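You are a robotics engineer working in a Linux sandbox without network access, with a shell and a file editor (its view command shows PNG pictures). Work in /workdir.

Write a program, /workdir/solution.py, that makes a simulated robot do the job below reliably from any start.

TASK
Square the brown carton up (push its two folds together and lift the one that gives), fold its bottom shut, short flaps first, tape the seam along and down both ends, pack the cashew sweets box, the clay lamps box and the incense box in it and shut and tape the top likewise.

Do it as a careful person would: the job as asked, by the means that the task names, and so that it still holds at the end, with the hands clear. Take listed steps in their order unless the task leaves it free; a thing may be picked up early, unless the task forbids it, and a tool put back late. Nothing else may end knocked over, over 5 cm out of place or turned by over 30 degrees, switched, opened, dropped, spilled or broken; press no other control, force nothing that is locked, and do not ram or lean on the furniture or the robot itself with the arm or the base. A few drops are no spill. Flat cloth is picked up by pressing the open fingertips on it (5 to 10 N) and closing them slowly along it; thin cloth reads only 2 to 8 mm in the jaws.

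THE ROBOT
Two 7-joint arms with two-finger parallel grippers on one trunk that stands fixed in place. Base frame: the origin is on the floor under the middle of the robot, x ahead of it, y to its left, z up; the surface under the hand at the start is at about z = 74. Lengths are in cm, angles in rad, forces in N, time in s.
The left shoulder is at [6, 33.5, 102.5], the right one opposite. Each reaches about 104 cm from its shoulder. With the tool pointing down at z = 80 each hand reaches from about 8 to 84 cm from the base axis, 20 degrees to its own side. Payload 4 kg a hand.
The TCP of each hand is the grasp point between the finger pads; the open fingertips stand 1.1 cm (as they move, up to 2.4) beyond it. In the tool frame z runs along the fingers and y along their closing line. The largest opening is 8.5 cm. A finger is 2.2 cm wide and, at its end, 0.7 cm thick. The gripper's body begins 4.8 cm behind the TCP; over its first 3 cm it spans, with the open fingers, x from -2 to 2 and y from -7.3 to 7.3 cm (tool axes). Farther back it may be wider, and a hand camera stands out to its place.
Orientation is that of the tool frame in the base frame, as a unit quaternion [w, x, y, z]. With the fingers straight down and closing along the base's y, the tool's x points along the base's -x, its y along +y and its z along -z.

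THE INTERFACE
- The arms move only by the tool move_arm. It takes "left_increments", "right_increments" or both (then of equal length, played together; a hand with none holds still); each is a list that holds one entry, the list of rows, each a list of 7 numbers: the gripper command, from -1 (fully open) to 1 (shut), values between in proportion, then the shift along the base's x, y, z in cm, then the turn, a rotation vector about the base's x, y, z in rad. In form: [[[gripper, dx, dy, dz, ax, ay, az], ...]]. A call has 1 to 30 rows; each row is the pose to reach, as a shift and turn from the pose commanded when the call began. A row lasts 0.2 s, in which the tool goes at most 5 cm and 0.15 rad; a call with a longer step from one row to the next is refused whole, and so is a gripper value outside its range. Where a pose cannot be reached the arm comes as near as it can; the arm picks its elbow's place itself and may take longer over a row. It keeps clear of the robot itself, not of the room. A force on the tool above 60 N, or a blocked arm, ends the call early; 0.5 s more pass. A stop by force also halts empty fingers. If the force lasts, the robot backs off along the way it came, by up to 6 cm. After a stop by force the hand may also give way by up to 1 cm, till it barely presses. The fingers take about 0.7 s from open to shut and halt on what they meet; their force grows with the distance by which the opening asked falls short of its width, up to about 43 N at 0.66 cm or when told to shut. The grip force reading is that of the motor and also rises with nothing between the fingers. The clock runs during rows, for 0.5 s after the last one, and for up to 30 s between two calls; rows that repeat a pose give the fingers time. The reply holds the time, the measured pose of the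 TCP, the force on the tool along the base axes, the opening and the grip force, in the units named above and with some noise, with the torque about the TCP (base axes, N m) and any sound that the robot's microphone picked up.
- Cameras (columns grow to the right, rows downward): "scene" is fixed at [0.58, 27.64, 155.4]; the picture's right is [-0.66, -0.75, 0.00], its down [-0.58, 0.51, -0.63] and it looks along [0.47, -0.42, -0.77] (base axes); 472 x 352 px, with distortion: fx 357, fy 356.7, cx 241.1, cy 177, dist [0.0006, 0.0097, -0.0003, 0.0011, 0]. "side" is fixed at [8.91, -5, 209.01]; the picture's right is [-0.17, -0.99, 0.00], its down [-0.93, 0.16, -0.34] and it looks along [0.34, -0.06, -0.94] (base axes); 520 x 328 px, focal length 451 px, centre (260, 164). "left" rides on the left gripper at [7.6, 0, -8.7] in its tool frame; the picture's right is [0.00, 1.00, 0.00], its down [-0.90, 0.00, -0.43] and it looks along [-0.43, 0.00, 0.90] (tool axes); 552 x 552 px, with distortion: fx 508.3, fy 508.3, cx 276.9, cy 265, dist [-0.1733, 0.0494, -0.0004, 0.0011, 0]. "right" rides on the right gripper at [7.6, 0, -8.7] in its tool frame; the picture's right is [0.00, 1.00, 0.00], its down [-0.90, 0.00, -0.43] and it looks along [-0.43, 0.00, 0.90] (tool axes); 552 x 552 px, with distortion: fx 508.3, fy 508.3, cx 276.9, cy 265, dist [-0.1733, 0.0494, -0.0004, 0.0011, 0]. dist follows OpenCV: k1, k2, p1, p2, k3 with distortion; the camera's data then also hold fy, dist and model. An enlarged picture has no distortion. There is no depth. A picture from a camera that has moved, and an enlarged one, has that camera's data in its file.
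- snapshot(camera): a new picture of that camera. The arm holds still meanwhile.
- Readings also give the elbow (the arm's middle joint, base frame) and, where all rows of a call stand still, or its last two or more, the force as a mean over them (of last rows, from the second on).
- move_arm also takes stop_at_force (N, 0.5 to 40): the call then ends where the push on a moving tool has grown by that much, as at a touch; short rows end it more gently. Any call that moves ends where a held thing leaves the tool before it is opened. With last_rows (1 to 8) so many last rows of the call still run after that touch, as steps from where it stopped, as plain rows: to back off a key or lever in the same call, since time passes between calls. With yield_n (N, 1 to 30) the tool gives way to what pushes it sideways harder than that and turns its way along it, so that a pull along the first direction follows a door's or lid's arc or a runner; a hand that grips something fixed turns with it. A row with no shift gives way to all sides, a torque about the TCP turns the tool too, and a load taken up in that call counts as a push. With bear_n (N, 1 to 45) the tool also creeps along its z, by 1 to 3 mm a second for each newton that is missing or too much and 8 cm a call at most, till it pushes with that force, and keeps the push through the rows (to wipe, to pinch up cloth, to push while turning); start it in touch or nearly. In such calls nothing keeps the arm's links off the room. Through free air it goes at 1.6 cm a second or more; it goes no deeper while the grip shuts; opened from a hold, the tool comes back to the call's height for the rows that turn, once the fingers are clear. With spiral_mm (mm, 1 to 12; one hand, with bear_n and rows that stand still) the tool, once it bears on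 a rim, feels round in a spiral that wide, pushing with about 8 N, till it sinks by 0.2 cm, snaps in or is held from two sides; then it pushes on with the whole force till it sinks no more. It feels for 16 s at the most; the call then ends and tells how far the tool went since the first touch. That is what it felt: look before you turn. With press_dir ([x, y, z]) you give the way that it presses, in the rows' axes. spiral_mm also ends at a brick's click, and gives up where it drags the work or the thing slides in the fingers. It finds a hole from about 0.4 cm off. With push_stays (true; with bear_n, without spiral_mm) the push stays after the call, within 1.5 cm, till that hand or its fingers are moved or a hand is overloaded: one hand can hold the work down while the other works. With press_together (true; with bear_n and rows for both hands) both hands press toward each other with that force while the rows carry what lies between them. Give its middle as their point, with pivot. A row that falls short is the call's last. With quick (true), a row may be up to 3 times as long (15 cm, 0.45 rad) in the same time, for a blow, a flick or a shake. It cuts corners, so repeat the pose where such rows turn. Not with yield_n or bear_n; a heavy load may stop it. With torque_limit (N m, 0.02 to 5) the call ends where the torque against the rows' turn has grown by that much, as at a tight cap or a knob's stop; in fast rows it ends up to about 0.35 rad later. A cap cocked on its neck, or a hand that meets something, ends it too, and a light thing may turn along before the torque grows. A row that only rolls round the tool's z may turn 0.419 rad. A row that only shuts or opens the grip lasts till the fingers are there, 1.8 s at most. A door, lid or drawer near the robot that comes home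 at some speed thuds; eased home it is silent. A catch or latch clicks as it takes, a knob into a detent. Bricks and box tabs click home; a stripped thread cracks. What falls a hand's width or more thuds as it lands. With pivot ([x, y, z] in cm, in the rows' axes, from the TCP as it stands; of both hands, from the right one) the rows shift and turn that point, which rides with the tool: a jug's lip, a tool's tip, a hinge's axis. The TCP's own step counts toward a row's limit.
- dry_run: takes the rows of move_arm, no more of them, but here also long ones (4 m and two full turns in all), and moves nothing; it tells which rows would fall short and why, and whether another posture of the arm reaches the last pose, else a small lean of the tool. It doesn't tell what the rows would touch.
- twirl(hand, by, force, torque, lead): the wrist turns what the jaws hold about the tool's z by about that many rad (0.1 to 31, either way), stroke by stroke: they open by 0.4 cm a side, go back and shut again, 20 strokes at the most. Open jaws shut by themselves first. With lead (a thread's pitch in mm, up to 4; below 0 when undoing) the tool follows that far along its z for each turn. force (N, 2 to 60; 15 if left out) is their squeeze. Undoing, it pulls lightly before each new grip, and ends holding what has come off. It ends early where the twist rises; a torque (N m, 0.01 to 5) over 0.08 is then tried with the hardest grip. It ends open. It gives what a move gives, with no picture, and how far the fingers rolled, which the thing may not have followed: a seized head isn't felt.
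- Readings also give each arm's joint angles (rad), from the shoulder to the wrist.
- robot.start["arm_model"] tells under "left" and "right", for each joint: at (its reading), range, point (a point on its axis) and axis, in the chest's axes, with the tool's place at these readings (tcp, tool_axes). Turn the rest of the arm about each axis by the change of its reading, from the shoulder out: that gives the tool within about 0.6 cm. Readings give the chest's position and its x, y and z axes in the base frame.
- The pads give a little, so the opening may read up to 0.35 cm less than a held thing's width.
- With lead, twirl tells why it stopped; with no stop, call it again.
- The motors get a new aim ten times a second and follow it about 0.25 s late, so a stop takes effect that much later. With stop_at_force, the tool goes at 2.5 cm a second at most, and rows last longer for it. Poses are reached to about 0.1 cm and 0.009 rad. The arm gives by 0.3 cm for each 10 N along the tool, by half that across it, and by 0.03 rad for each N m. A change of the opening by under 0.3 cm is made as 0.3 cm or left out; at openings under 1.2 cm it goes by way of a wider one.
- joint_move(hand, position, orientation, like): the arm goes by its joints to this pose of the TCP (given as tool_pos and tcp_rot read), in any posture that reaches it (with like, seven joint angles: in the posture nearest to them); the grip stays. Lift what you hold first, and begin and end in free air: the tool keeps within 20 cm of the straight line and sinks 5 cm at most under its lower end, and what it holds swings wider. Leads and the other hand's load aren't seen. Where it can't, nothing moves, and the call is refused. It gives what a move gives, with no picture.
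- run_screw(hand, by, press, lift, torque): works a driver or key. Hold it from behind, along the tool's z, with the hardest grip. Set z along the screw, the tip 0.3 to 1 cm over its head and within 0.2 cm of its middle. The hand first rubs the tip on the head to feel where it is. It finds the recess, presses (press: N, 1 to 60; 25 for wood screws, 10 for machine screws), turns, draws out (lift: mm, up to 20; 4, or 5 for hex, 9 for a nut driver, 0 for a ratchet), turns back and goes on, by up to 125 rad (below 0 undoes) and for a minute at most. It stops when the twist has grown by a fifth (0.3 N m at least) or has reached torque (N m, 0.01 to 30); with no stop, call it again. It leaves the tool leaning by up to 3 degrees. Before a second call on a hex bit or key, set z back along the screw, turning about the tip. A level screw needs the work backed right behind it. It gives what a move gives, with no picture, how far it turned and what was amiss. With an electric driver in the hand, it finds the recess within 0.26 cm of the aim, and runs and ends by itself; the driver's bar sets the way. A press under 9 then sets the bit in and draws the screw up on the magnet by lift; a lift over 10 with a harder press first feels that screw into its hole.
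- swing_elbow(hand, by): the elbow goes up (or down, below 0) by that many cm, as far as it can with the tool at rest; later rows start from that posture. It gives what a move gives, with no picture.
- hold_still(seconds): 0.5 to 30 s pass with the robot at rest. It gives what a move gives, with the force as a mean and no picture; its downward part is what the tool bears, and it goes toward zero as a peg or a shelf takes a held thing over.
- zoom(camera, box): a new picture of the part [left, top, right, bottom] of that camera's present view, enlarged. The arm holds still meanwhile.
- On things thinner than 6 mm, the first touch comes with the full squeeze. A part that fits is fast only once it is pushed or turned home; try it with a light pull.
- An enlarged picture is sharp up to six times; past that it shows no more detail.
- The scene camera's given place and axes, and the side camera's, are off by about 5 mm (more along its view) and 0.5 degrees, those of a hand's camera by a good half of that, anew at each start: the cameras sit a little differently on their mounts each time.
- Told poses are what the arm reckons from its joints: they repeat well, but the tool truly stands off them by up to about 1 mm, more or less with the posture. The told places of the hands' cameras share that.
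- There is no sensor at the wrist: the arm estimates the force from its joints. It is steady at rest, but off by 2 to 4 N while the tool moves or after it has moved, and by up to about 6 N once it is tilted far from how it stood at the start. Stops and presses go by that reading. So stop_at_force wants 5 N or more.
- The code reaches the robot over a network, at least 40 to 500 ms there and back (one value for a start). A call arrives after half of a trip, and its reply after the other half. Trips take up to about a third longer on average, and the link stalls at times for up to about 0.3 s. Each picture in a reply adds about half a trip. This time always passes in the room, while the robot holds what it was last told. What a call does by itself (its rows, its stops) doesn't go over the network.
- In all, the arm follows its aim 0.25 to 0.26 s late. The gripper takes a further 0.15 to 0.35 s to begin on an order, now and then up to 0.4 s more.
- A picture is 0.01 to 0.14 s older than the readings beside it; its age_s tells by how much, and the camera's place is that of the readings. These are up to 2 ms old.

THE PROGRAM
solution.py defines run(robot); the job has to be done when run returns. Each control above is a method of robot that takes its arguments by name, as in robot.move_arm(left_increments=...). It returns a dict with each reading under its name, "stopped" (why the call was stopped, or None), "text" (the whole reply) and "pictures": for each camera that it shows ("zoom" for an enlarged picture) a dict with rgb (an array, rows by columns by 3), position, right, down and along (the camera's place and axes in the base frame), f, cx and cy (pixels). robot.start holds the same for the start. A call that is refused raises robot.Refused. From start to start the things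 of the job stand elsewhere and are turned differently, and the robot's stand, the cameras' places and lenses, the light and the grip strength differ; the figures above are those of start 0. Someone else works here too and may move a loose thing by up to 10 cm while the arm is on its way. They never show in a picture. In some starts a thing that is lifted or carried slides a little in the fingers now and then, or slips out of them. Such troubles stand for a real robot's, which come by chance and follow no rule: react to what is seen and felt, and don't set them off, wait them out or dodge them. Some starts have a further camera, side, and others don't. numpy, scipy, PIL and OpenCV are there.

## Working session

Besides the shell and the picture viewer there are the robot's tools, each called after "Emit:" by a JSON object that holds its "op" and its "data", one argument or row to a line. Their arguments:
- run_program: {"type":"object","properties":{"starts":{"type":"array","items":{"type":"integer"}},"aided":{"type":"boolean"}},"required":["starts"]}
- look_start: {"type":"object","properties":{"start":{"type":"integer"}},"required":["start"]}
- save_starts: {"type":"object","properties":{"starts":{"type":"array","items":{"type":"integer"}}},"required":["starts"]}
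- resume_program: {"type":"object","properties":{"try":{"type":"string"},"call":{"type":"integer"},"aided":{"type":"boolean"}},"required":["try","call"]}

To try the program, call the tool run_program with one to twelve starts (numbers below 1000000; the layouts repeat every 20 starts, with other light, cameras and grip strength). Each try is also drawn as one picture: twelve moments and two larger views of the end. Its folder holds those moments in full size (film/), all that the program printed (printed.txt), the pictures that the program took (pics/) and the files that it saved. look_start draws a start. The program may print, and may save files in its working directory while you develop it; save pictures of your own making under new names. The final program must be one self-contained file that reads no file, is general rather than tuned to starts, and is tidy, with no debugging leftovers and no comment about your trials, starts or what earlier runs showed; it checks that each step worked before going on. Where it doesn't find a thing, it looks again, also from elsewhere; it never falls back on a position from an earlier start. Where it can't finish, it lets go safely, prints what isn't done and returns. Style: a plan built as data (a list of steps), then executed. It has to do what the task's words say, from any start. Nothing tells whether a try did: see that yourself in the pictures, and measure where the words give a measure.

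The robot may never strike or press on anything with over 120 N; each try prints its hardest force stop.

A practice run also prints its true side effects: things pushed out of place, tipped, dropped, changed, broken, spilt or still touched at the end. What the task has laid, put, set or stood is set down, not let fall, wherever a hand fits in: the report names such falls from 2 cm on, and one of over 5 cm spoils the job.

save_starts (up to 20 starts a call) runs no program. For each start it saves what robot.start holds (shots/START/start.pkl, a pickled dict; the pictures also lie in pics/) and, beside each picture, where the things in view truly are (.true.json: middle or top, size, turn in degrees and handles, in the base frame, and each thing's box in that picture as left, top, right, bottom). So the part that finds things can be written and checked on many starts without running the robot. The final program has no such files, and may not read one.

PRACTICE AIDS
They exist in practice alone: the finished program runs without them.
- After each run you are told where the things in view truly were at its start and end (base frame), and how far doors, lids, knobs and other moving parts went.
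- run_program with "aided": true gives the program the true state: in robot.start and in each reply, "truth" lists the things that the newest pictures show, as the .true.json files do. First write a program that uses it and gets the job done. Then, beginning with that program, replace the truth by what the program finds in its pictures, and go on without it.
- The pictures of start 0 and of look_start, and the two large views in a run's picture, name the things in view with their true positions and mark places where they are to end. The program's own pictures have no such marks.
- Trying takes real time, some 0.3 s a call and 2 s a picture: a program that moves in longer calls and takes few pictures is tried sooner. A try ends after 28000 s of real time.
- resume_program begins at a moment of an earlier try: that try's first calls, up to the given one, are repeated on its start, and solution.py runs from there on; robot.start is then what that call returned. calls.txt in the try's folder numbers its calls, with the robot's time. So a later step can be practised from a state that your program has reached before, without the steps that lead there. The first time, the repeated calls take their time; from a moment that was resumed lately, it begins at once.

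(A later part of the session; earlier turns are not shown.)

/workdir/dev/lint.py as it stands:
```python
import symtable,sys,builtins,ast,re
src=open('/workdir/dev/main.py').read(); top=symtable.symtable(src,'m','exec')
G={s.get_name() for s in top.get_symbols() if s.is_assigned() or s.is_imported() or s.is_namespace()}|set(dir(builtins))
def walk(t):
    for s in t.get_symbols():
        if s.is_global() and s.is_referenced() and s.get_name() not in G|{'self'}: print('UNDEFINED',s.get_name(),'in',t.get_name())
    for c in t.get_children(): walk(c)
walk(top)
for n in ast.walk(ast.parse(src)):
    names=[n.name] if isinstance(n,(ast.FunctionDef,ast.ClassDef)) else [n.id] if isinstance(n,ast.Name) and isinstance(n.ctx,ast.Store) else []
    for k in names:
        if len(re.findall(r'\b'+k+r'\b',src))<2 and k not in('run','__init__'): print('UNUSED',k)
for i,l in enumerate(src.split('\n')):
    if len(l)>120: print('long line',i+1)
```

```bash
cd /workdir/dev; ls; cat go.sh; cat wrap.py; wc -l src/*.py
```

```text
__pycache__
c1.py
cal.py
cam.py
e1.py
e10.py
e11.py
e12.py
e2.py
e3.py
e4.py
e5.py
e6.py
e7.py
e8.py
e9.py
ed.py
go.sh
k1.py
k2.py
kin.py
lay.py
lg.sh
lib.py
lint.py
lq.sh
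lz.sh
main.py
mk.sh
mock.py
mont.py
off.py
src
t1.py
t2.py
t3.py
tp.py
wrap.py
x1.py
#!/bin/bash
# usage: go.sh "python settings" [extra files]
cd /workdir; cat dev/src/[a-h]_*.py > dev/main.py
S="$1"; shift
{ cat dev/main.py dev/wrap.py "$@"; echo "$S"; echo "if TRIES: PLAN = [replace(s, tries=TRIES) for s in PLAN]"; } > solution.py; python3 -m py_compile solution.py
python3 dev/lint.py


# ================================================================ development wrapper
import pickle, glob, traceback, sys
np.set_printoptions(precision=2, suppress=True, linewidth=250)
_log = None
def LOG(*a):
    global _log
    _log = _log or open('log.txt', 'w')
    print(*a, file=_log, flush=True)

def _ab(n): return ''.join(w[0] for w in n.replace('brown carton ', '').split())
def _v(a): return '(' + ','.join(f'{x:.1f}' for x in a) + ')'
def _i(a): return '(' + ','.join(f'{x:.0f}' for x in a) + ')'

class Proxy:
    def __init__(s, robot, n):
        s.robot, s.n, s.start, s.Refused, s.truth, s.seen = robot, n, robot.start, robot.Refused, {}, []
        s.job = None; s.rel = {}; s.note(robot.start); s.clock = 0; s.film = False
    def note(s, r):
        s.seen = [t['name'] for t in r.get('truth', [])]
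        for t in r.get('truth', []):
            n = t['name']; old = s.truth.get(n); s.truth[n] = t
            if s.job and (n in BOXES or 'gun' in n) and 'left_tool_pos' in r:
                h = [h for h in SIDES if s.job.arms.holding[h] and s.job.arms.holding[h] in n]
                if h:
                    R = Rotation.from_quat(np.roll(r[h[0] + '_tcp_rot'], -1)).as_matrix()
                    rel = (np.array(t['centre']) - r[h[0] + '_tool_pos']) @ R
                    if n not in s.rel or np.linalg.norm(rel - s.rel[n]) > 0.35: LOG('   HELD', _ab(n), _v(rel), t.get('tilt')); s.rel[n] = rel
                else:
                    if n not in s.rel and old and np.linalg.norm(np.subtract(t['centre'], old['centre'])) > 0.5: LOG('   MOVED', _ab(n), _v(old['centre']), _v(t['centre']), t['yaw'], t.get('tilt'))
                    s.rel.pop(n, None)
    def state(s):
        T = s.truth
        out = ' '.join(f"{_ab(n)}={T[n]['now']:g}" for n in sorted(s.seen) if 'now' in T[n] and abs(T[n]['now']) > 1 and 'back wall' not in n and 'right wall' not in n)
        if 'brown carton' in s.seen:
            c = T['brown carton']; out += f" C{_v(c['centre'])}{c['yaw']:g},{c['tilt']:g}"
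        return out
    def __getattr__(s, name):
        def call(**kw):
            f = sys._getframe(1); who = []
            while f:
                if f.f_code.co_name not in ('_play', 'move', 'move_both', 'shift', 'grip', 'call', 'touch', '<listcomp>', '<lambda>'):
                    who.append(f'{f.f_code.co_name}:{f.f_lineno}')
                f = f.f_back
            who = who[0].replace('_rows_with_elbow_up', 'elbow')
            try:
                r = getattr(s.robot, name)(**kw)
            except s.Refused as e:
                LOG('   REFUSED', name, who, e); raise
            s.n += 1; s.note(r)
            if 'left_tool_pos' in r:
                s.clock = r['clock']
                hs = [h for h in SIDES if h + '_increments' in kw or kw.get('hand') == h or np.linalg.norm(r[h + '_contact_force']) > 6]
                line = ' '.join(f"{h[0].upper()}{_v(r[h+'_tool_pos'])}F{_i(r[h+'_contact_force'])}w{r[h+'_width']:.1f}" for h in hs)
                warn = f" e{_i(r[kw['hand']+'_elbow'])}" if name == 'swing_elbow' else ''
                for h in SIDES:
                    q = r[h + '_joint angles']
                    if abs(q[5]) > 1.97 or abs(q[6]) > 2.9 or q[3] < 0.35 or q[3] > 2.45 or abs(r[h+'_elbow'][1]) > 52: warn += f" ?{h[0]}q{_v(q)}e{_i(r[h+'_elbow'])}"
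                std = ('stops so far', 'hardest press', 'clock', 'left_', 'right_', 'chest', 'left joints allow', 'right joints allow')
                ex = [l.replace('the force on the tool changed by as much as was asked', 'TOUCH').split('; the commanded')[0] for l in r['text'].split('\n') if l and not l.startswith(std) and not (name == 'swing_elbow' and 'out of reach' in l)]
                LOG(f"{s.n} {r['clock']:.0f}s {who} {line} | {s.state()}{warn}", *(['!', *ex] if ex else []))
                if s.film and name == 'move_arm': s.shot()
            elif who.split(':')[0] != 'shot':
                LOG(f"{s.n} pic {kw.get('camera')}")
            return r
        return call
    def shot(s):
        s.snapshot(camera='scene')

def _watch(name, report):
    plain = getattr(Job, name)
    def watched(job, *a, **k):
        r = plain(job, *a, **k)
        try: LOG('   seen', name, report(job, job.robot.truth, r, *a))
        except KeyError: pass
        return r
    setattr(Job, name, watched)

def _p(p): return f'({p.x:.1f},{p.y:.1f},{p.turn:.1f})'
def _err(p, t, per=360): return '' if t is None else f" err({p.x-t['centre'][0]:.2f},{p.y-t['centre'][1]:.2f},{wrapped(p.turn-t['yaw'],per):.1f})"
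def _flat(T):
    c = T.get('brown carton')
    return c and {'centre': Place(*c['centre'][:2], c['yaw']).world([8.5, 0, 0]), 'yaw': c['yaw'] + 90}
_watch('see_flat_carton', lambda j, T, r: _p(j.carton) + _err(j.carton, _flat(T)))
_watch('see_hold', lambda j, T, r, h, *a: f'{r} {_v(j.holds[h].at)} {lean_of(j.holds[h]):.1f}')
_watch('find_carton', lambda j, T, r, *a: f'{r} {_p(j.carton)} skew {j.skew:.1f} folds {_i(j.folds)}')
_watch('find_box', lambda j, T, r, n, *a: f'{n} {r} ' + (_p(j.boxes[n].place) + str(j.boxes[n].size) + _err(j.boxes[n].place, T.get(n), 180) if r else ''))
_watch('find_gun', lambda j, T, r, *a: f'{r} ' + (_p(j.gun) + f'{j.gun.roll},{j.gun.pitch}' + _err(j.gun, T.get('red tape gun')) if r else ''))
_best_fit = best_fit
_fits = []
def best_fit(views, name, shape, guesses, spread):
    values, match = _best_fit(views, name, shape, guesses, spread)
    LOG('      fit', name, None if values is None else _v(values), f'{match:.2f}')
    if values is not None and (name in ('carton', 'tape gun') or len(values) == 4) or match < 0.55:
        ims = []
        for v in views:
            im = (v.rgb * 120).clip(0, 255).astype(np.uint8).copy()
            im[cv2.morphologyEx(v.masks[name], cv2.MORPH_GRADIENT, np.ones((2, 2))) > 0] = (255, 0, 255)
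            if values is not None:
                parts = shape(values)
                for p in v.outline(parts)[0] @ v.pixels(np.vstack(parts)): cv2.circle(im, tuple(p.round().astype(int)), 1, (0, 255, 0), -1)
            ims.append(im)
        cv2.imwrite(f'fit_{_fits[0].n:03d}_{_ab(name)}{100*match:.0f}.jpg', np.hstack(ims)[..., ::-1])
    return values, match

_ffg = fit_fallen_gun
def fit_fallen_gun(*a):
    r = _ffg(*a); LOG('      fit fallen', a[1:], r[0], f'{r[1]:.2f}'); return r
_tc = tape_contrast
def tape_contrast(*a):
    r = _tc(*a); LOG('   seen tape', r); return r
_moves = []
_plain_play = Arms._play
def _play(self, rows, **o):
    q0 = {h: self.joints(h) for h in rows[0]}
    n = _plain_play(self, rows, **o)
    for h in rows[0]:
        d = self.pose(h).at - self.aims[h].at
        if not o and np.linalg.norm(d) > 0.45 + np.linalg.norm(self.force(h)) / 12: LOG('   OFF', h, _v(d))
    if not o:
        _moves.extend((h, q0[h], [(r[h].at, r[h].axes) for r in rows], self.joints(h)) for h in q0)
        pickle.dump(_moves, open('moves.pkl', 'wb'))
    return n
Arms._play = _play

def run(robot):
    first, state, n = 0, None, 0
    if RESUME:
        first, state, n = pickle.load(open(glob.glob(f'/workdir/runs/{RESUME[0]}*/state_{RESUME[1]:03d}.pkl')[0], 'rb'))
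    robot = Proxy(robot, n); _fits.append(robot)
    if 'arm_model' not in robot.start:
        first0 = pickle.load(open('/workdir/shots/0/start.pkl', 'rb'))
        robot.start = {**robot.hold_still(seconds=0.5), 'arm_model': first0['arm_model']}
    job = robot.job = Job(robot)
    kinds = {c.__name__: c for c in (Aim, Place, Posture, Box, GunPlace)}
    def pack_(o):
        if type(o) in kinds.values(): return ('@', type(o).__name__, {k: pack_(v) for k, v in o.__dict__.items()})
        return {k: pack_(v) for k, v in o.items()} if isinstance(o, dict) else o
    def unpack_(o):
        if isinstance(o, tuple) and len(o) == 3 and isinstance(o[0], str) and o[0] == '@': return kinds[o[1]](**unpack_(o[2]))
        return {k: unpack_(v) for k, v in o.items()} if isinstance(o, dict) else o
    if state:
        job.__dict__.update(unpack_(state[0])); job.arms.__dict__.update(unpack_(state[1]))
    if HOOK: HOOK(job)
    number, setbacks = first - 1, Counter()
    while True:
        number += 1
        if number > min(LAST, len(PLAN) - 1): break
        step = PLAN[number]
        LOG(f'== {number} {step.name}')
        robot.film = number in FILM
        try:
            ok = carry_out(job, step)
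        except Exception:
            print(traceback.format_exc()[-900:]); ok = False
        if not ok and step.back and setbacks[number] < MOST_SETBACKS and not TRIES:
            print(f'SETBACK at step {number}'); setbacks[number] += 1; number -= step.back + 1; continue
        if not ok:
            robot.shot()
            print(f'FAILED step {number} {step.name} at call {robot.n}, {robot.clock} s'); return
        pickle.dump((number + 1, (pack_({k: v for k, v in job.__dict__.items() if k not in ('robot', 'arms', 'tape_passes')}),
                                  pack_({k: v for k, v in job.arms.__dict__.items() if k not in ('robot', 'reading', 'chains')})), robot.n),
                    open(f'state_{robot.n:03d}.pkl', 'wb'))
        LOG(f'   done {number} at call {robot.n}')
    print(f'done to step {min(LAST, len(PLAN) - 1)}, call {robot.n}, {robot.clock} s')

RESUME, LAST, FILM, HOOK, TRIES = None, 99, (), None, None
  243 src/a_base.py
  191 src/b_vision.py
  185 src/c_arms.py
  182 src/d_job.py
  266 src/e_boxes.py
  216 src/f_carton.py
  231 src/g_tape.py
   97 src/h_plan.py
 1611 total
```

```bash
cd /workdir/dev; cat src/e_boxes.py
```

```text
# ---------------------------------------------------------------- the boxes

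LEFT_SHOULDER, HAND_LENGTH, EASY_REACH = vec(6, 33.5, 102.5), 31.0, (33.5, 66.0)
GRIP_BEHIND = 2.1     # a box is held so far behind its middle that hand and camera fit between the flaps
LAST_SLOT = 4.6       # so far from the carton's middle the open hand still fits between the short flaps
LEANS = (0, 15, -15, 30, -30, 45)
CARRY_HEIGHT = 4.6
FLOOR, CEILING = 2 * CARD, UPRIGHT.top - 2.5 * CARD
LEAST_FEATURES = 20


def strain(aim):
    """By how much the left wrist is too near its shoulder or too far from it; below zero when it is neither."""
    distance = np.linalg.norm(aim.at - HAND_LENGTH * aim.axes[:, 2] - LEFT_SHOULDER)
    return max(EASY_REACH[0] - distance, distance - EASY_REACH[1])


def box_hold(size, lean=0.0):
    """The left hand in a box's frame, with its fingers open round it."""
    _, width, height = size
    axes, tip = rot(Y, -lean) @ DOWN, vec(-GRIP_BEHIND, 0, max(1.0, height - 2.3))
    return Aim(tip - finger_length(width + 1.8) * axes[:, 2], axes, width + 1.8)


def box_grip(box, lean=0.0):
    return box.place.holding(box_hold(box.size, lean))


def box_look(box, lean):
    """The aim, a little above the grip, from which the left hand's camera sees all of a box."""
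    grip = box_grip(box, lean).opened(OPEN)
    return grip.shifted(grip.axes @ vec(6, 0, -14))


def is_handy(job, name, box):
    """Whether a box is clear of the work and of the other boxes, and within easy reach."""
    (near, right), (far, _) = box.corners().min(0), box.corners().max(0)
    in_the_way = right < job.site.y + 27 and near < job.site.x + 17 and far > job.site.x - 17
    crowded = any(box.nears(other, 3.0) for key, other in job.boxes.items() if key != name)
    return strain(box_grip(box)) < 0 and right > job.site.y + 19 and not in_the_way and not crowded


def free_place(job, name):
    """The nearest place where a box would be handy, with room to spare."""
    box = job.boxes[name]
    roomy = (box.size[0] + 2.5, box.size[1] + 2.5, box.size[2])
    places = [Place(*values) for values in product(np.arange(job.near_edge, 70, 1.5),
                                                   np.arange(job.site.y + 20, job.left_edge, 1.5), (0, -90))]
    for place in sorted(places, key=box.place.distance):
        corners = Box(place, roomy).corners()
        on_table = corners[:, 0].min() > job.near_edge and corners[:, 1].max() < job.left_edge - 1
        if on_table and strain(box_grip(Box(place, roomy))) < -2 and is_handy(job, name, Box(place, roomy)):
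            return place
    return None


def easiest_lean(aim_for, box):
    return min(LEANS, key=lambda lean: max(2, strain(aim_for(box, lean))))


def hand_room(job, name):
    """Whether the open fingers fit between a box and its neighbours, and the hand beside the upright carton."""
    box = job.boxes[name]
    fingers, hand = (Box(Place(*box.place.world(ahead * X)[:2], box.place.turn), (length, width, 0))
                     for ahead, length, width in ((-GRIP_BEHIND, 2.2, box.size[1] + 4.4), (2.5, 19, 16)))
    if job.posture and hand.nears(Box(job.carton, (2 * FLANK, 2 * END, 0)), 1.0):
        return False
    return not any(fingers.nears(other, 0.3) for key, other in job.boxes.items() if key != name)


def drag_clear(job, name):
    """Draw a box to a free place under the fingertips, with the hand leaning away from the carton."""
    arms, start, goal = job.arms, replace(job.boxes[name].place, turn=0), free_place(job, name)
    if not goal:
        raise Trouble(f"there is no free place for the {name}")
    ahead, left, _ = job.carton.local(start.origin)
    axes = rot(Z, -45 * np.sign(ahead) if job.posture and left < END + 1 else 0) @ outward(1, 28)
    arms.move(left=[start.aim(height * Z, axes) for height in (28, 9)])
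    if arms.touch(6.0, left=-7.8 * Z):
        arms.shift(SLOW, left=-0.2 * Z)
        arms.shift(STEADY / 2, left=goal.origin - start.origin)
    arms.shift(FAST, left=20 * Z)


def look_closely(job, name):
    """Bring the left hand above a box and see just where it lies, with room to grip it."""
    arms = job.arms
    for _ in range(5):
        box = job.boxes[name]
        if not hand_room(job, name):
            drag_clear(job, name)
            job.see_boxes(job.boxes)
            continue
        aim = box_look(box, easiest_lean(box_look, box))
        arms.move(left=[aim.shifted(np.clip(arms.aims["left"].at[2] - aim.at[2], 0, 12) * Z), aim])
        if not job.find_box(name, [job.view("left")]):
            job.see_boxes(job.boxes)
        elif job.boxes[name].place.distance(box.place) < 2 and abs(job.boxes[name].place.turn - box.place.turn) < 20:
            return job.boxes[name]
    raise Trouble(f"the {name} is not where it was seen")


def take_box(job, name):
    """Grip a box; gives the features of the print on its top, with their places in its frame."""
    arms = job.arms
    box = look_closely(job, name)
    lean = easiest_lean(box_grip, box)
    grip, hold = box_grip(box, lean), box_hold(box.size, lean).opened(box.size[1] - 0.5)
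    arms.move(left=[grip.shifted(6 * Z), grip.shifted(3.5 * Z)])
    if arms.touch(left=-3.5 * Z) and arms.aims["left"].at[2] > grip.at[2] + 0.8:
        raise Trouble(f"the fingers met something above the {name}")
    view = job.view("left")
    values, match = best_fit([view], name, standing([box_block(box.size)]), [astuple(box.place)], (0.5, 0.5, 3))
    if match < 0.4 or Place(*values).distance(box.place) > 1.0:
        raise Trouble(f"the {name} is not between the fingers")
    arms.grip("left", hold.opening)
    if arms.pose("left").opening < hold.opening + 0.08:
        arms.grip("left", grip.opening)
        raise Trouble(f"the fingers missed the {name}")
    arms.holding["left"], job.holds["left"] = name, hold
    pixels, looks = view.features()
    points = box.place.local(view.on_level(pixels, box.size[2]))
    on_top = (abs(points[:, :2]) < np.divide(box.size[:2], 2) - 0.3).all(1)
    return points[on_top], looks[on_top]


def see_held_box(job, points, looks):
    """Measure by the features of its print how a box has slid in the fingers; a blank face tells nothing."""
    pose, hold, view = job.arms.pose("left"), job.holds["left"], job.view("left")
    pixels, seen = view.features()
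    if min(len(looks), len(seen)) < LEAST_FEATURES:
        return
    old, new = np.transpose([(pair.queryIdx, pair.trainIdx)
                             for pair in cv2.BFMatcher(crossCheck=True).match(looks, seen)])

    def misses(slide):
        return (view.pixels(pose.carried(points[old], hold.slid(*slide))) - pixels[new]).ravel()

    slide = np.zeros(5)
    for slack in (30, 8, 2):
        slide = least_squares(misses, slide, loss="cauchy", f_scale=slack).x
    if (abs(misses(slide)).reshape(-1, 2) < 3).all(1).sum() > LEAST_FEATURES:
        job.holds["left"] = hold.slid(*slide * (1, 0, 1, 1, 0))


def set_down(job, hand, drop, opening):
    """Lower what a hand holds till it stands, and let go of it."""
    arms = job.arms
    arms.touch(6.0, **{hand: -drop * Z})
    arms.holding[hand] = None
    arms.grip(hand, opening)


def put_box(job, place):
    """Carry the held box level to a place on the table and leave it there."""
    arms, name = job.arms, job.arms.holding["left"]
    here, there = arms.aims["left"], place.holding(job.holds["left"])
    level = max(here.at[2], there.at[2] + CARRY_HEIGHT)
    arms.move(STEADY, left=[aim.shifted((level - aim.at[2]) * Z) for aim in (here, there)] + [there.shifted(3 * Z)])
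    set_down(job, "left", 3.4, there.opening + 2.3)
    job.boxes[name] = replace(job.boxes[name], place=place)
    arms.shift(FAST, left=8 * Z)


def park_right_hand(job):
    job.arms.travel(right=overlook(job.site, -1, 34))


def clear_site(job):
    """Move the boxes that are in the way, or hard to get at, to free places on the left."""
    park_right_hand(job)
    for _ in BOXES:
        goals = {name: free_place(job, name) for name, box in job.boxes.items() if not is_handy(job, name, box)}
        names = [name for name in goals if goals[name]]
        if names:
            name = max(names, key=lambda name: (hand_room(job, name), job.boxes[name].place.y))
            take_box(job, name)
            put_box(job, goals[name])


def site_is_clear(job):
    job.see_boxes(BOXES)
    return all(is_handy(job, name, box) for name, box in job.boxes.items())


def berth(job, name, slot):
    """The place across the carton's floor nearest a slot, or else one on a packed box, and the most height there."""
    def across(y):
        return Place(*job.carton.world(np.clip(y, -LAST_SLOT, LAST_SLOT) * Y)[:2], job.carton.turn)

    length, width, height = job.boxes[name].size
    for y in sorted(np.linspace(-LAST_SLOT, LAST_SLOT, 47), key=lambda y: abs(y - slot)):
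        if not any(Box(across(y), (length, width, 0)).nears(other, 1.6) for other in job.packed.values()):
            return across(y), FLOOR + 1.6
    middles = [job.carton.local(other.place.origin)[1] for other in job.packed.values()]
    return across(min(middles, key=abs)), CEILING - height


def pack(job, name, slot):
    """Set a box down in the carton, if there is room so far left of its middle."""
    arms, over = job.arms, UPRIGHT.top + FLAP + 2.5
    park_right_hand(job)
    marks = take_box(job, name)
    if abs(lean_of(job.holds["left"])) > 1:
        put_box(job, free_place(job, name) or job.boxes[name].place)
        marks = take_box(job, name)
    (goal, highest), hold = berth(job, name, slot), job.holds["left"]
    there, play = goal.holding(hold), FLANK - 0.6 - job.boxes[name].size[0] / 2
    arms.move(STEADY, left=[arms.aims["left"].shifted(over * Z), there.shifted(over * Z)])
    see_held_box(job, *marks)
    along, _, sag = job.holds["left"].at - hold.at
    if abs(along) > play or abs(lean_of(job.holds["left"])) > 12:
        raise Trouble(f"the {name} has slid in the fingers")
    arms.touch(6.0, left=-over * Z)
    if arms.aims["left"].at[2] > there.at[2] + sag + highest:
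        raise Trouble(f"the {name} does not go down into the carton")
    arms.holding["left"] = None
    arms.grip("left", hold.opening + 1.4)
    arms.shift(STEADY, left=over * Z)


def lean_of(hold):
    return np.degrees(np.arcsin(hold.axes[0, 2]))


def is_packed(job, name):
    """Look into the carton and note what lies there; if this box does not, find it on the table."""
    views = job.views_from(left=above(job.carton, 50))
    if not job.find_carton(views, [(UPRIGHT, UNFOLDED)]):
        job.see_carton()
        views = job.views_from(left=above(job.carton, 50))
    for key, box in {**job.boxes, **job.packed}.items():
        for blob in list(views[0].blobs(key, FLOOR + box.size[2], 10, 1.5))[:1]:
            if (abs(job.carton.local(Place(*blob).origin)[:2]) < (FLANK - 1, END - 1)).all():
                job.packed[key] = replace(box, place=Place(*blob))
                job.boxes.pop(key, None)
    if name not in job.packed:
        job.see_boxes(job.boxes)
    return name in job.packed


def stroke_aside(job, name):
    """Where along the carton a push begins and ends that makes room beside a box; None if there is no more to gain."""
    right, *_, left = sorted(job.carton.local(job.packed[name].footprint())[:, 1])
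    if left < -0.6 and right > 1.6 - END:
        return left + 2.1, left - right + 1.6 - END
    return (right - 2.0, 1.2) if -6.3 < right < 1.0 else None


def slide_aside(job, name):
    """Push a packed box toward an end of the carton, where the open hand would not fit."""
    arms, stroke = job.arms, stroke_aside(job, name)
    if stroke:
        start, end = (job.carton.aim(vec(0, y, FLOOR + 1.4), outward(1, 0), 4.0) for y in stroke)
        arms.move(left=[start.shifted(21 * Z)] * 3)
        arms.move(STEADY, left=[start.shifted(5 * Z)])
        if arms.touch(8.0, left=-5 * Z):
            raise Trouble(f"the fingers do not go down beside the {name}")
        arms.move(SLOW, left=[end, end.shifted(unit(start.at - end.at))])
        arms.shift(STEADY, left=21 * Z)


def is_aside(job, name):
    return is_packed(job, name) and not stroke_aside(job, name)
```

```bash
cd /workdir/dev; cat mock.py
```

```text
import sys,pickle,json,glob
sys.path.insert(0,'/workdir/dev')
exec(open('/workdir/dev/main.py').read())
np.set_printoptions(precision=2,suppress=True,linewidth=200)
GUNS={5:(38.9,-60.6),8:(58.9,-60.6),9:(48.9,-60.6),10:(58.9,-65.6),13:(48.9,-50.6),17:(53.9,-45.6)}
def things(s):
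    T={}
    for f in glob.glob(f'/workdir/shots/{s}/pics/*.true.json'):
        for t in json.load(open(f))['things']: T[t['name']]=t
    if 'red tape gun' not in T: T['red tape gun']={'centre':[*GUNS[s],0],'yaw':10}
    return T
LIM=np.array([[-3.054,3.054],[-2.199,2.199],[-3.054,3.054],[0.035,2.53],[-3.054,3.054],[-2.042,2.042],[-3.054,3.054]])
HAND=np.array([(0,0,1.5,1.2),(0,4.5,-4,2.2),(0,-4.5,-4,2.2),(0,0,-9,4.5),(7.6,0,-9.8,2.8),(0,0,-14,4.3),(0,0,-20,4.3),(0,0,-26,4.5)])
GUNGAP=8
class Mock:
    class Refused(Exception): pass
    def __init__(s,n):
        s.start=pickle.load(open(f'/workdir/shots/{n}/start.pkl','rb'))
        s.ch={h:Chain(s.start['arm_model'][h],s.start['chest position']) for h in SIDES}
        s.q={h:vec(*s.start[h+'_joint angles']) for h in SIDES}
        a=Arms(s); s.cmd=dict(a.aims); s.t=0; s.stat={}; s.lastbad={}; s.nsw=0; s.job=None; s.gun=99
    def rec(s,k,v):
        f=sys._getframe(1)
        while f.f_code.co_name in ('rec','watch','move_arm','swing_elbow','_play','move','move_both','shift','grip','touch','_rows_with_elbow_up','views_from','roll','travel','<genexpr>','joint_move'): f=f.f_back
        key=(f'{f.f_code.co_name}:{f.f_lineno}',k)
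        if v<0 and v<s.stat.get(key,0) and (key in s.stat or s.t-s.lastbad.get(k,-99)>6): s.stat[key]=v
        if v<0: s.lastbad[k]=s.t
    def balls(s,h):
        P,_,R=s.ch[h].posture(s.q[h]); t=np.linspace(0,1,7)[:,None]
        return np.vstack([np.c_[P[1]+t*(P[3]-P[1]),[6]*7][2:],np.c_[P[3]+t*(P[5]-P[3]),[5.5]*7],np.c_[P[7]+HAND[:,:3]@R.T,HAND[:,3]]])
    def watch(s,hands):
        for h in hands:
            q=s.q[h]; H=h[0].upper()
            s.rec(H+'j6',2.02-abs(q[5])); s.rec(H+'j7',2.95-abs(q[6])); s.rec(H+'near',2.48-q[3]); s.rec(H+'far',q[3]-0.4)
            s.rec(H+'j135',2.7-abs(q[[0,2,4]]).max()); s.rec(H+'flip',q[5]+0.55)
        L,R=s.balls('left'),s.balls('right')
        s.rec('arms',(np.linalg.norm(L[:,None,:3]-R[None,:,:3],axis=2)-L[:,3:]-R[:,3]).min()-1.5)
        if s.job and s.job.arms.holding['right']:
            P,_,A=s.ch['right'].posture(s.q['right']); hd=s.job.holds['right']
            G=P[7]+(np.array([(x,-1.7,3.2) for x in (-14,-11,-8)])-hd.at)@hd.axes@A.T
            t=np.linspace(0,1,20)[:,None]; U=np.vstack([P[1]+t*(P[3]-P[1]),P[1]-25*t*Z])
            g=np.linalg.norm(G[:,None]-U[None],axis=2).min(); s.gun=min(s.gun,g); s.rec('gun',g-GUNGAP)
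        s.rec('Rlow',R[4,2]-95); s.rec('wall',s.wall-(L[:,1]+L[:,3]).max())
        for H,B in (('L',L),('R',R)):
            s.rec(H+'trunk',(np.linalg.norm(np.maximum(abs(B[5:,:3]-(0,0,95))-(10,28,16),0),axis=1)-B[5:,3]).min()-2)
    def reading(s,stopped=None):
        r={'stopped':stopped,'text':''}
        for h in SIDES:
            a=s.cmd[h]; r.update({h+'_tool_pos':a.at,h+'_tcp_rot':np.roll(Rotation.from_matrix(a.axes).as_quat(),1),h+'_width':a.opening+0.5 if a.opening>1 else 2.2,h+'_joint angles':s.q[h],h+'_contact_force':[0,0,0]})
        return r
    def hold_still(s,seconds): s.t+=seconds; return s.reading()
    def swing_elbow(s,hand,by):
        c=s.ch[hand]; s.t+=1.5; s.nsw+=1
        for _ in range(150):
            q=s.q[hand]; P,A,_=c.posture(q); n=np.linalg.svd(np.hstack([np.cross(A,P[7]-P[:7])/30,A]).T)[2][-1]
            best=max([c.reaching(q+d*n,s.cmd[hand]) for d in (0,.04,-.04)],key=lambda q:c.posture(q)[0][3,2]-100*np.maximum(abs(q)-LIM[:,1],0).sum())
            if abs(best-q).max()<5e-3: break
            s.q[hand]=best
        s.watch([hand]); return s.reading()
    def joint_move(s,hand,position,orientation,like):
        c=s.ch[hand]; s.t+=3; s.rec(hand[0].upper()+'JM',-1)
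        aim=s.cmd[hand]=Aim(np.array(position),Rotation.from_quat(np.roll(orientation,-1)).as_matrix(),s.cmd[hand].opening)
        q=np.array(like); P,_,R=c.posture(q); tv=turn_between(R,aim.axes)
        for t in np.linspace(0,1,25): q=c.reaching(q+0.2*(like-q),Aim(P[7]+t*(aim.at-P[7]),Rotation.from_rotvec(t*tv).as_matrix()@R,0))
        s.q[hand]=c.reaching(q,aim); s.watch([hand]); return s.reading()
    def move_arm(s,stop_at_force=None,**kw):
        rows={h:kw[h+'_increments'][0] for h in SIDES if h+'_increments' in kw}; st=dict(s.cmd); s.t+=0.8
        for k in range(len(next(iter(rows.values())))):
            s.t+=0.2
            for h in rows:
                r=np.array(rows[h][k]); p=np.array(rows[h][k-1]) if k else np.zeros(7)
                assert np.linalg.norm(r[1:4]-p[1:4])<=5 and (Rotation.from_rotvec(r[4:])*Rotation.from_rotvec(p[4:]).inv()).magnitude()<=0.15
                s.cmd[h]=Aim(st[h].at+r[1:4],Rotation.from_rotvec(r[4:]).as_matrix()@st[h].axes,(1-r[0])*OPEN/2)
                s.q[h]=s.ch[h].reaching(s.q[h],s.cmd[h])
            s.watch(rows)
        return s.reading('as much as was asked' if stop_at_force and stop_at_force!=8 else None)
def fake_force(self,hand):
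    who=sys._getframe(1); L=who.f_locals
    if who.f_code.co_name=='press_down': return L['force']*Z
    if who.f_code.co_name in('square_up','swing_up'): return -17*Y
    return np.zeros(3)
Arms.force=fake_force; Arms.squeeze=lambda s,l:10
def simulate(n,last=99,only=None,site=None):
    T=things(n); R=Mock(n); g=T['red tape gun']['centre']; R.wall=g[1]+123
    class V: eye=vec(52,16,0)
    Job.view=lambda j,h:V
    def flat(j):
        next(j.carton_views())
        if j.carton is None:
            c=T['brown carton inside']; j.carton=Place(*Place(*c['top'][:2],c['yaw']).world([8.5,4.5,0])[:2],c['yaw']+90)
    def see(j,views,states):
        new=[s for s in states if s!=(j.posture,j.flaps)]
        if new: j.posture,j.flaps=new[0]
        j.skew,j.folds=0,j.flaps; return True
    def sh(j,hand,name,parts,hold): j.holds[hand]=hold; return True
    Job.see_hold=sh
    def fb(j,name,views,floor=0):
        if name not in j.boxes: j.boxes[name]=Box(Place(*T[name]['centre'][:2],wrapped(T[name]['yaw']+20,180)-20),BOXES[name])
        if floor: j.boxes[name]=Box(Place(*j.carton.world({'ca':-8.5,'cl':4.6,'in':-1.8}[name[:2]]*Y)[:2],j.carton.turn),BOXES[name])
        return True
    def fg(j,views): j.gun=GunPlace(*g[:2],10); return True
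    Job.see_flat_carton,Job.find_carton,Job.find_box,Job.find_gun=flat,see,fb,fg
    G=globals(); G['first_edge']=lambda v,start,out,length: min(length,g[1]+105-start[1]) if out[1] else 21; G['see_gun_grip']=lambda j:None; G['tape_contrast']=lambda *a:np.ones(3)
    job=R.job=Job(R); notes=[]
    for k,step in enumerate(PLAN[:last+1]):
        if k and site: job.tape_site=site
        if only and k not in only:
            job.carton=job.carton if k<2 else job.site; job.posture,job.flaps=(BOTTOM_UP if k<12 else UPRIGHT),TENTED; continue
        for _ in range(step.tries):
            if k==1: before=dict(job.boxes)
            step.act(job); job.tape_laid=True
            if k==1: notes+=[f"{n[:2]}>{b.place.x:.0f},{b.place.y:.0f},{b.place.turn:.0f}" for n,b in job.boxes.items() if b.place.distance(before[n].place)>0]
            if step.worked(job): break
        else: notes.append(f'FAIL{k}')
    return R.stat,f'{R.t:.0f}s sw{R.nsw} gun{R.gun:.1f} '+' '.join(notes)
if __name__=='__main__':
    from multiprocessing import Pool
    S=[int(a) for a in sys.argv[1:] if a.isdigit()] or range(20); out={}
    for n,(st,notes) in zip(S,Pool(2).map(simulate,S)):
        if '-v' in sys.argv or 'FAIL' in notes: print(n,notes)
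        for k,v in st.items(): out.setdefault(k,[]).append((v,n))
    by={}
    for (w,k),l in out.items(): by.setdefault(w,[]).append(f'{k}{min(l)[0]:.2f}@{min(l)[1]}x{len(l)}')
    for w in sorted(by,key=lambda w:int(w.split(':')[1])): print(w,' '.join(by[w]))
```

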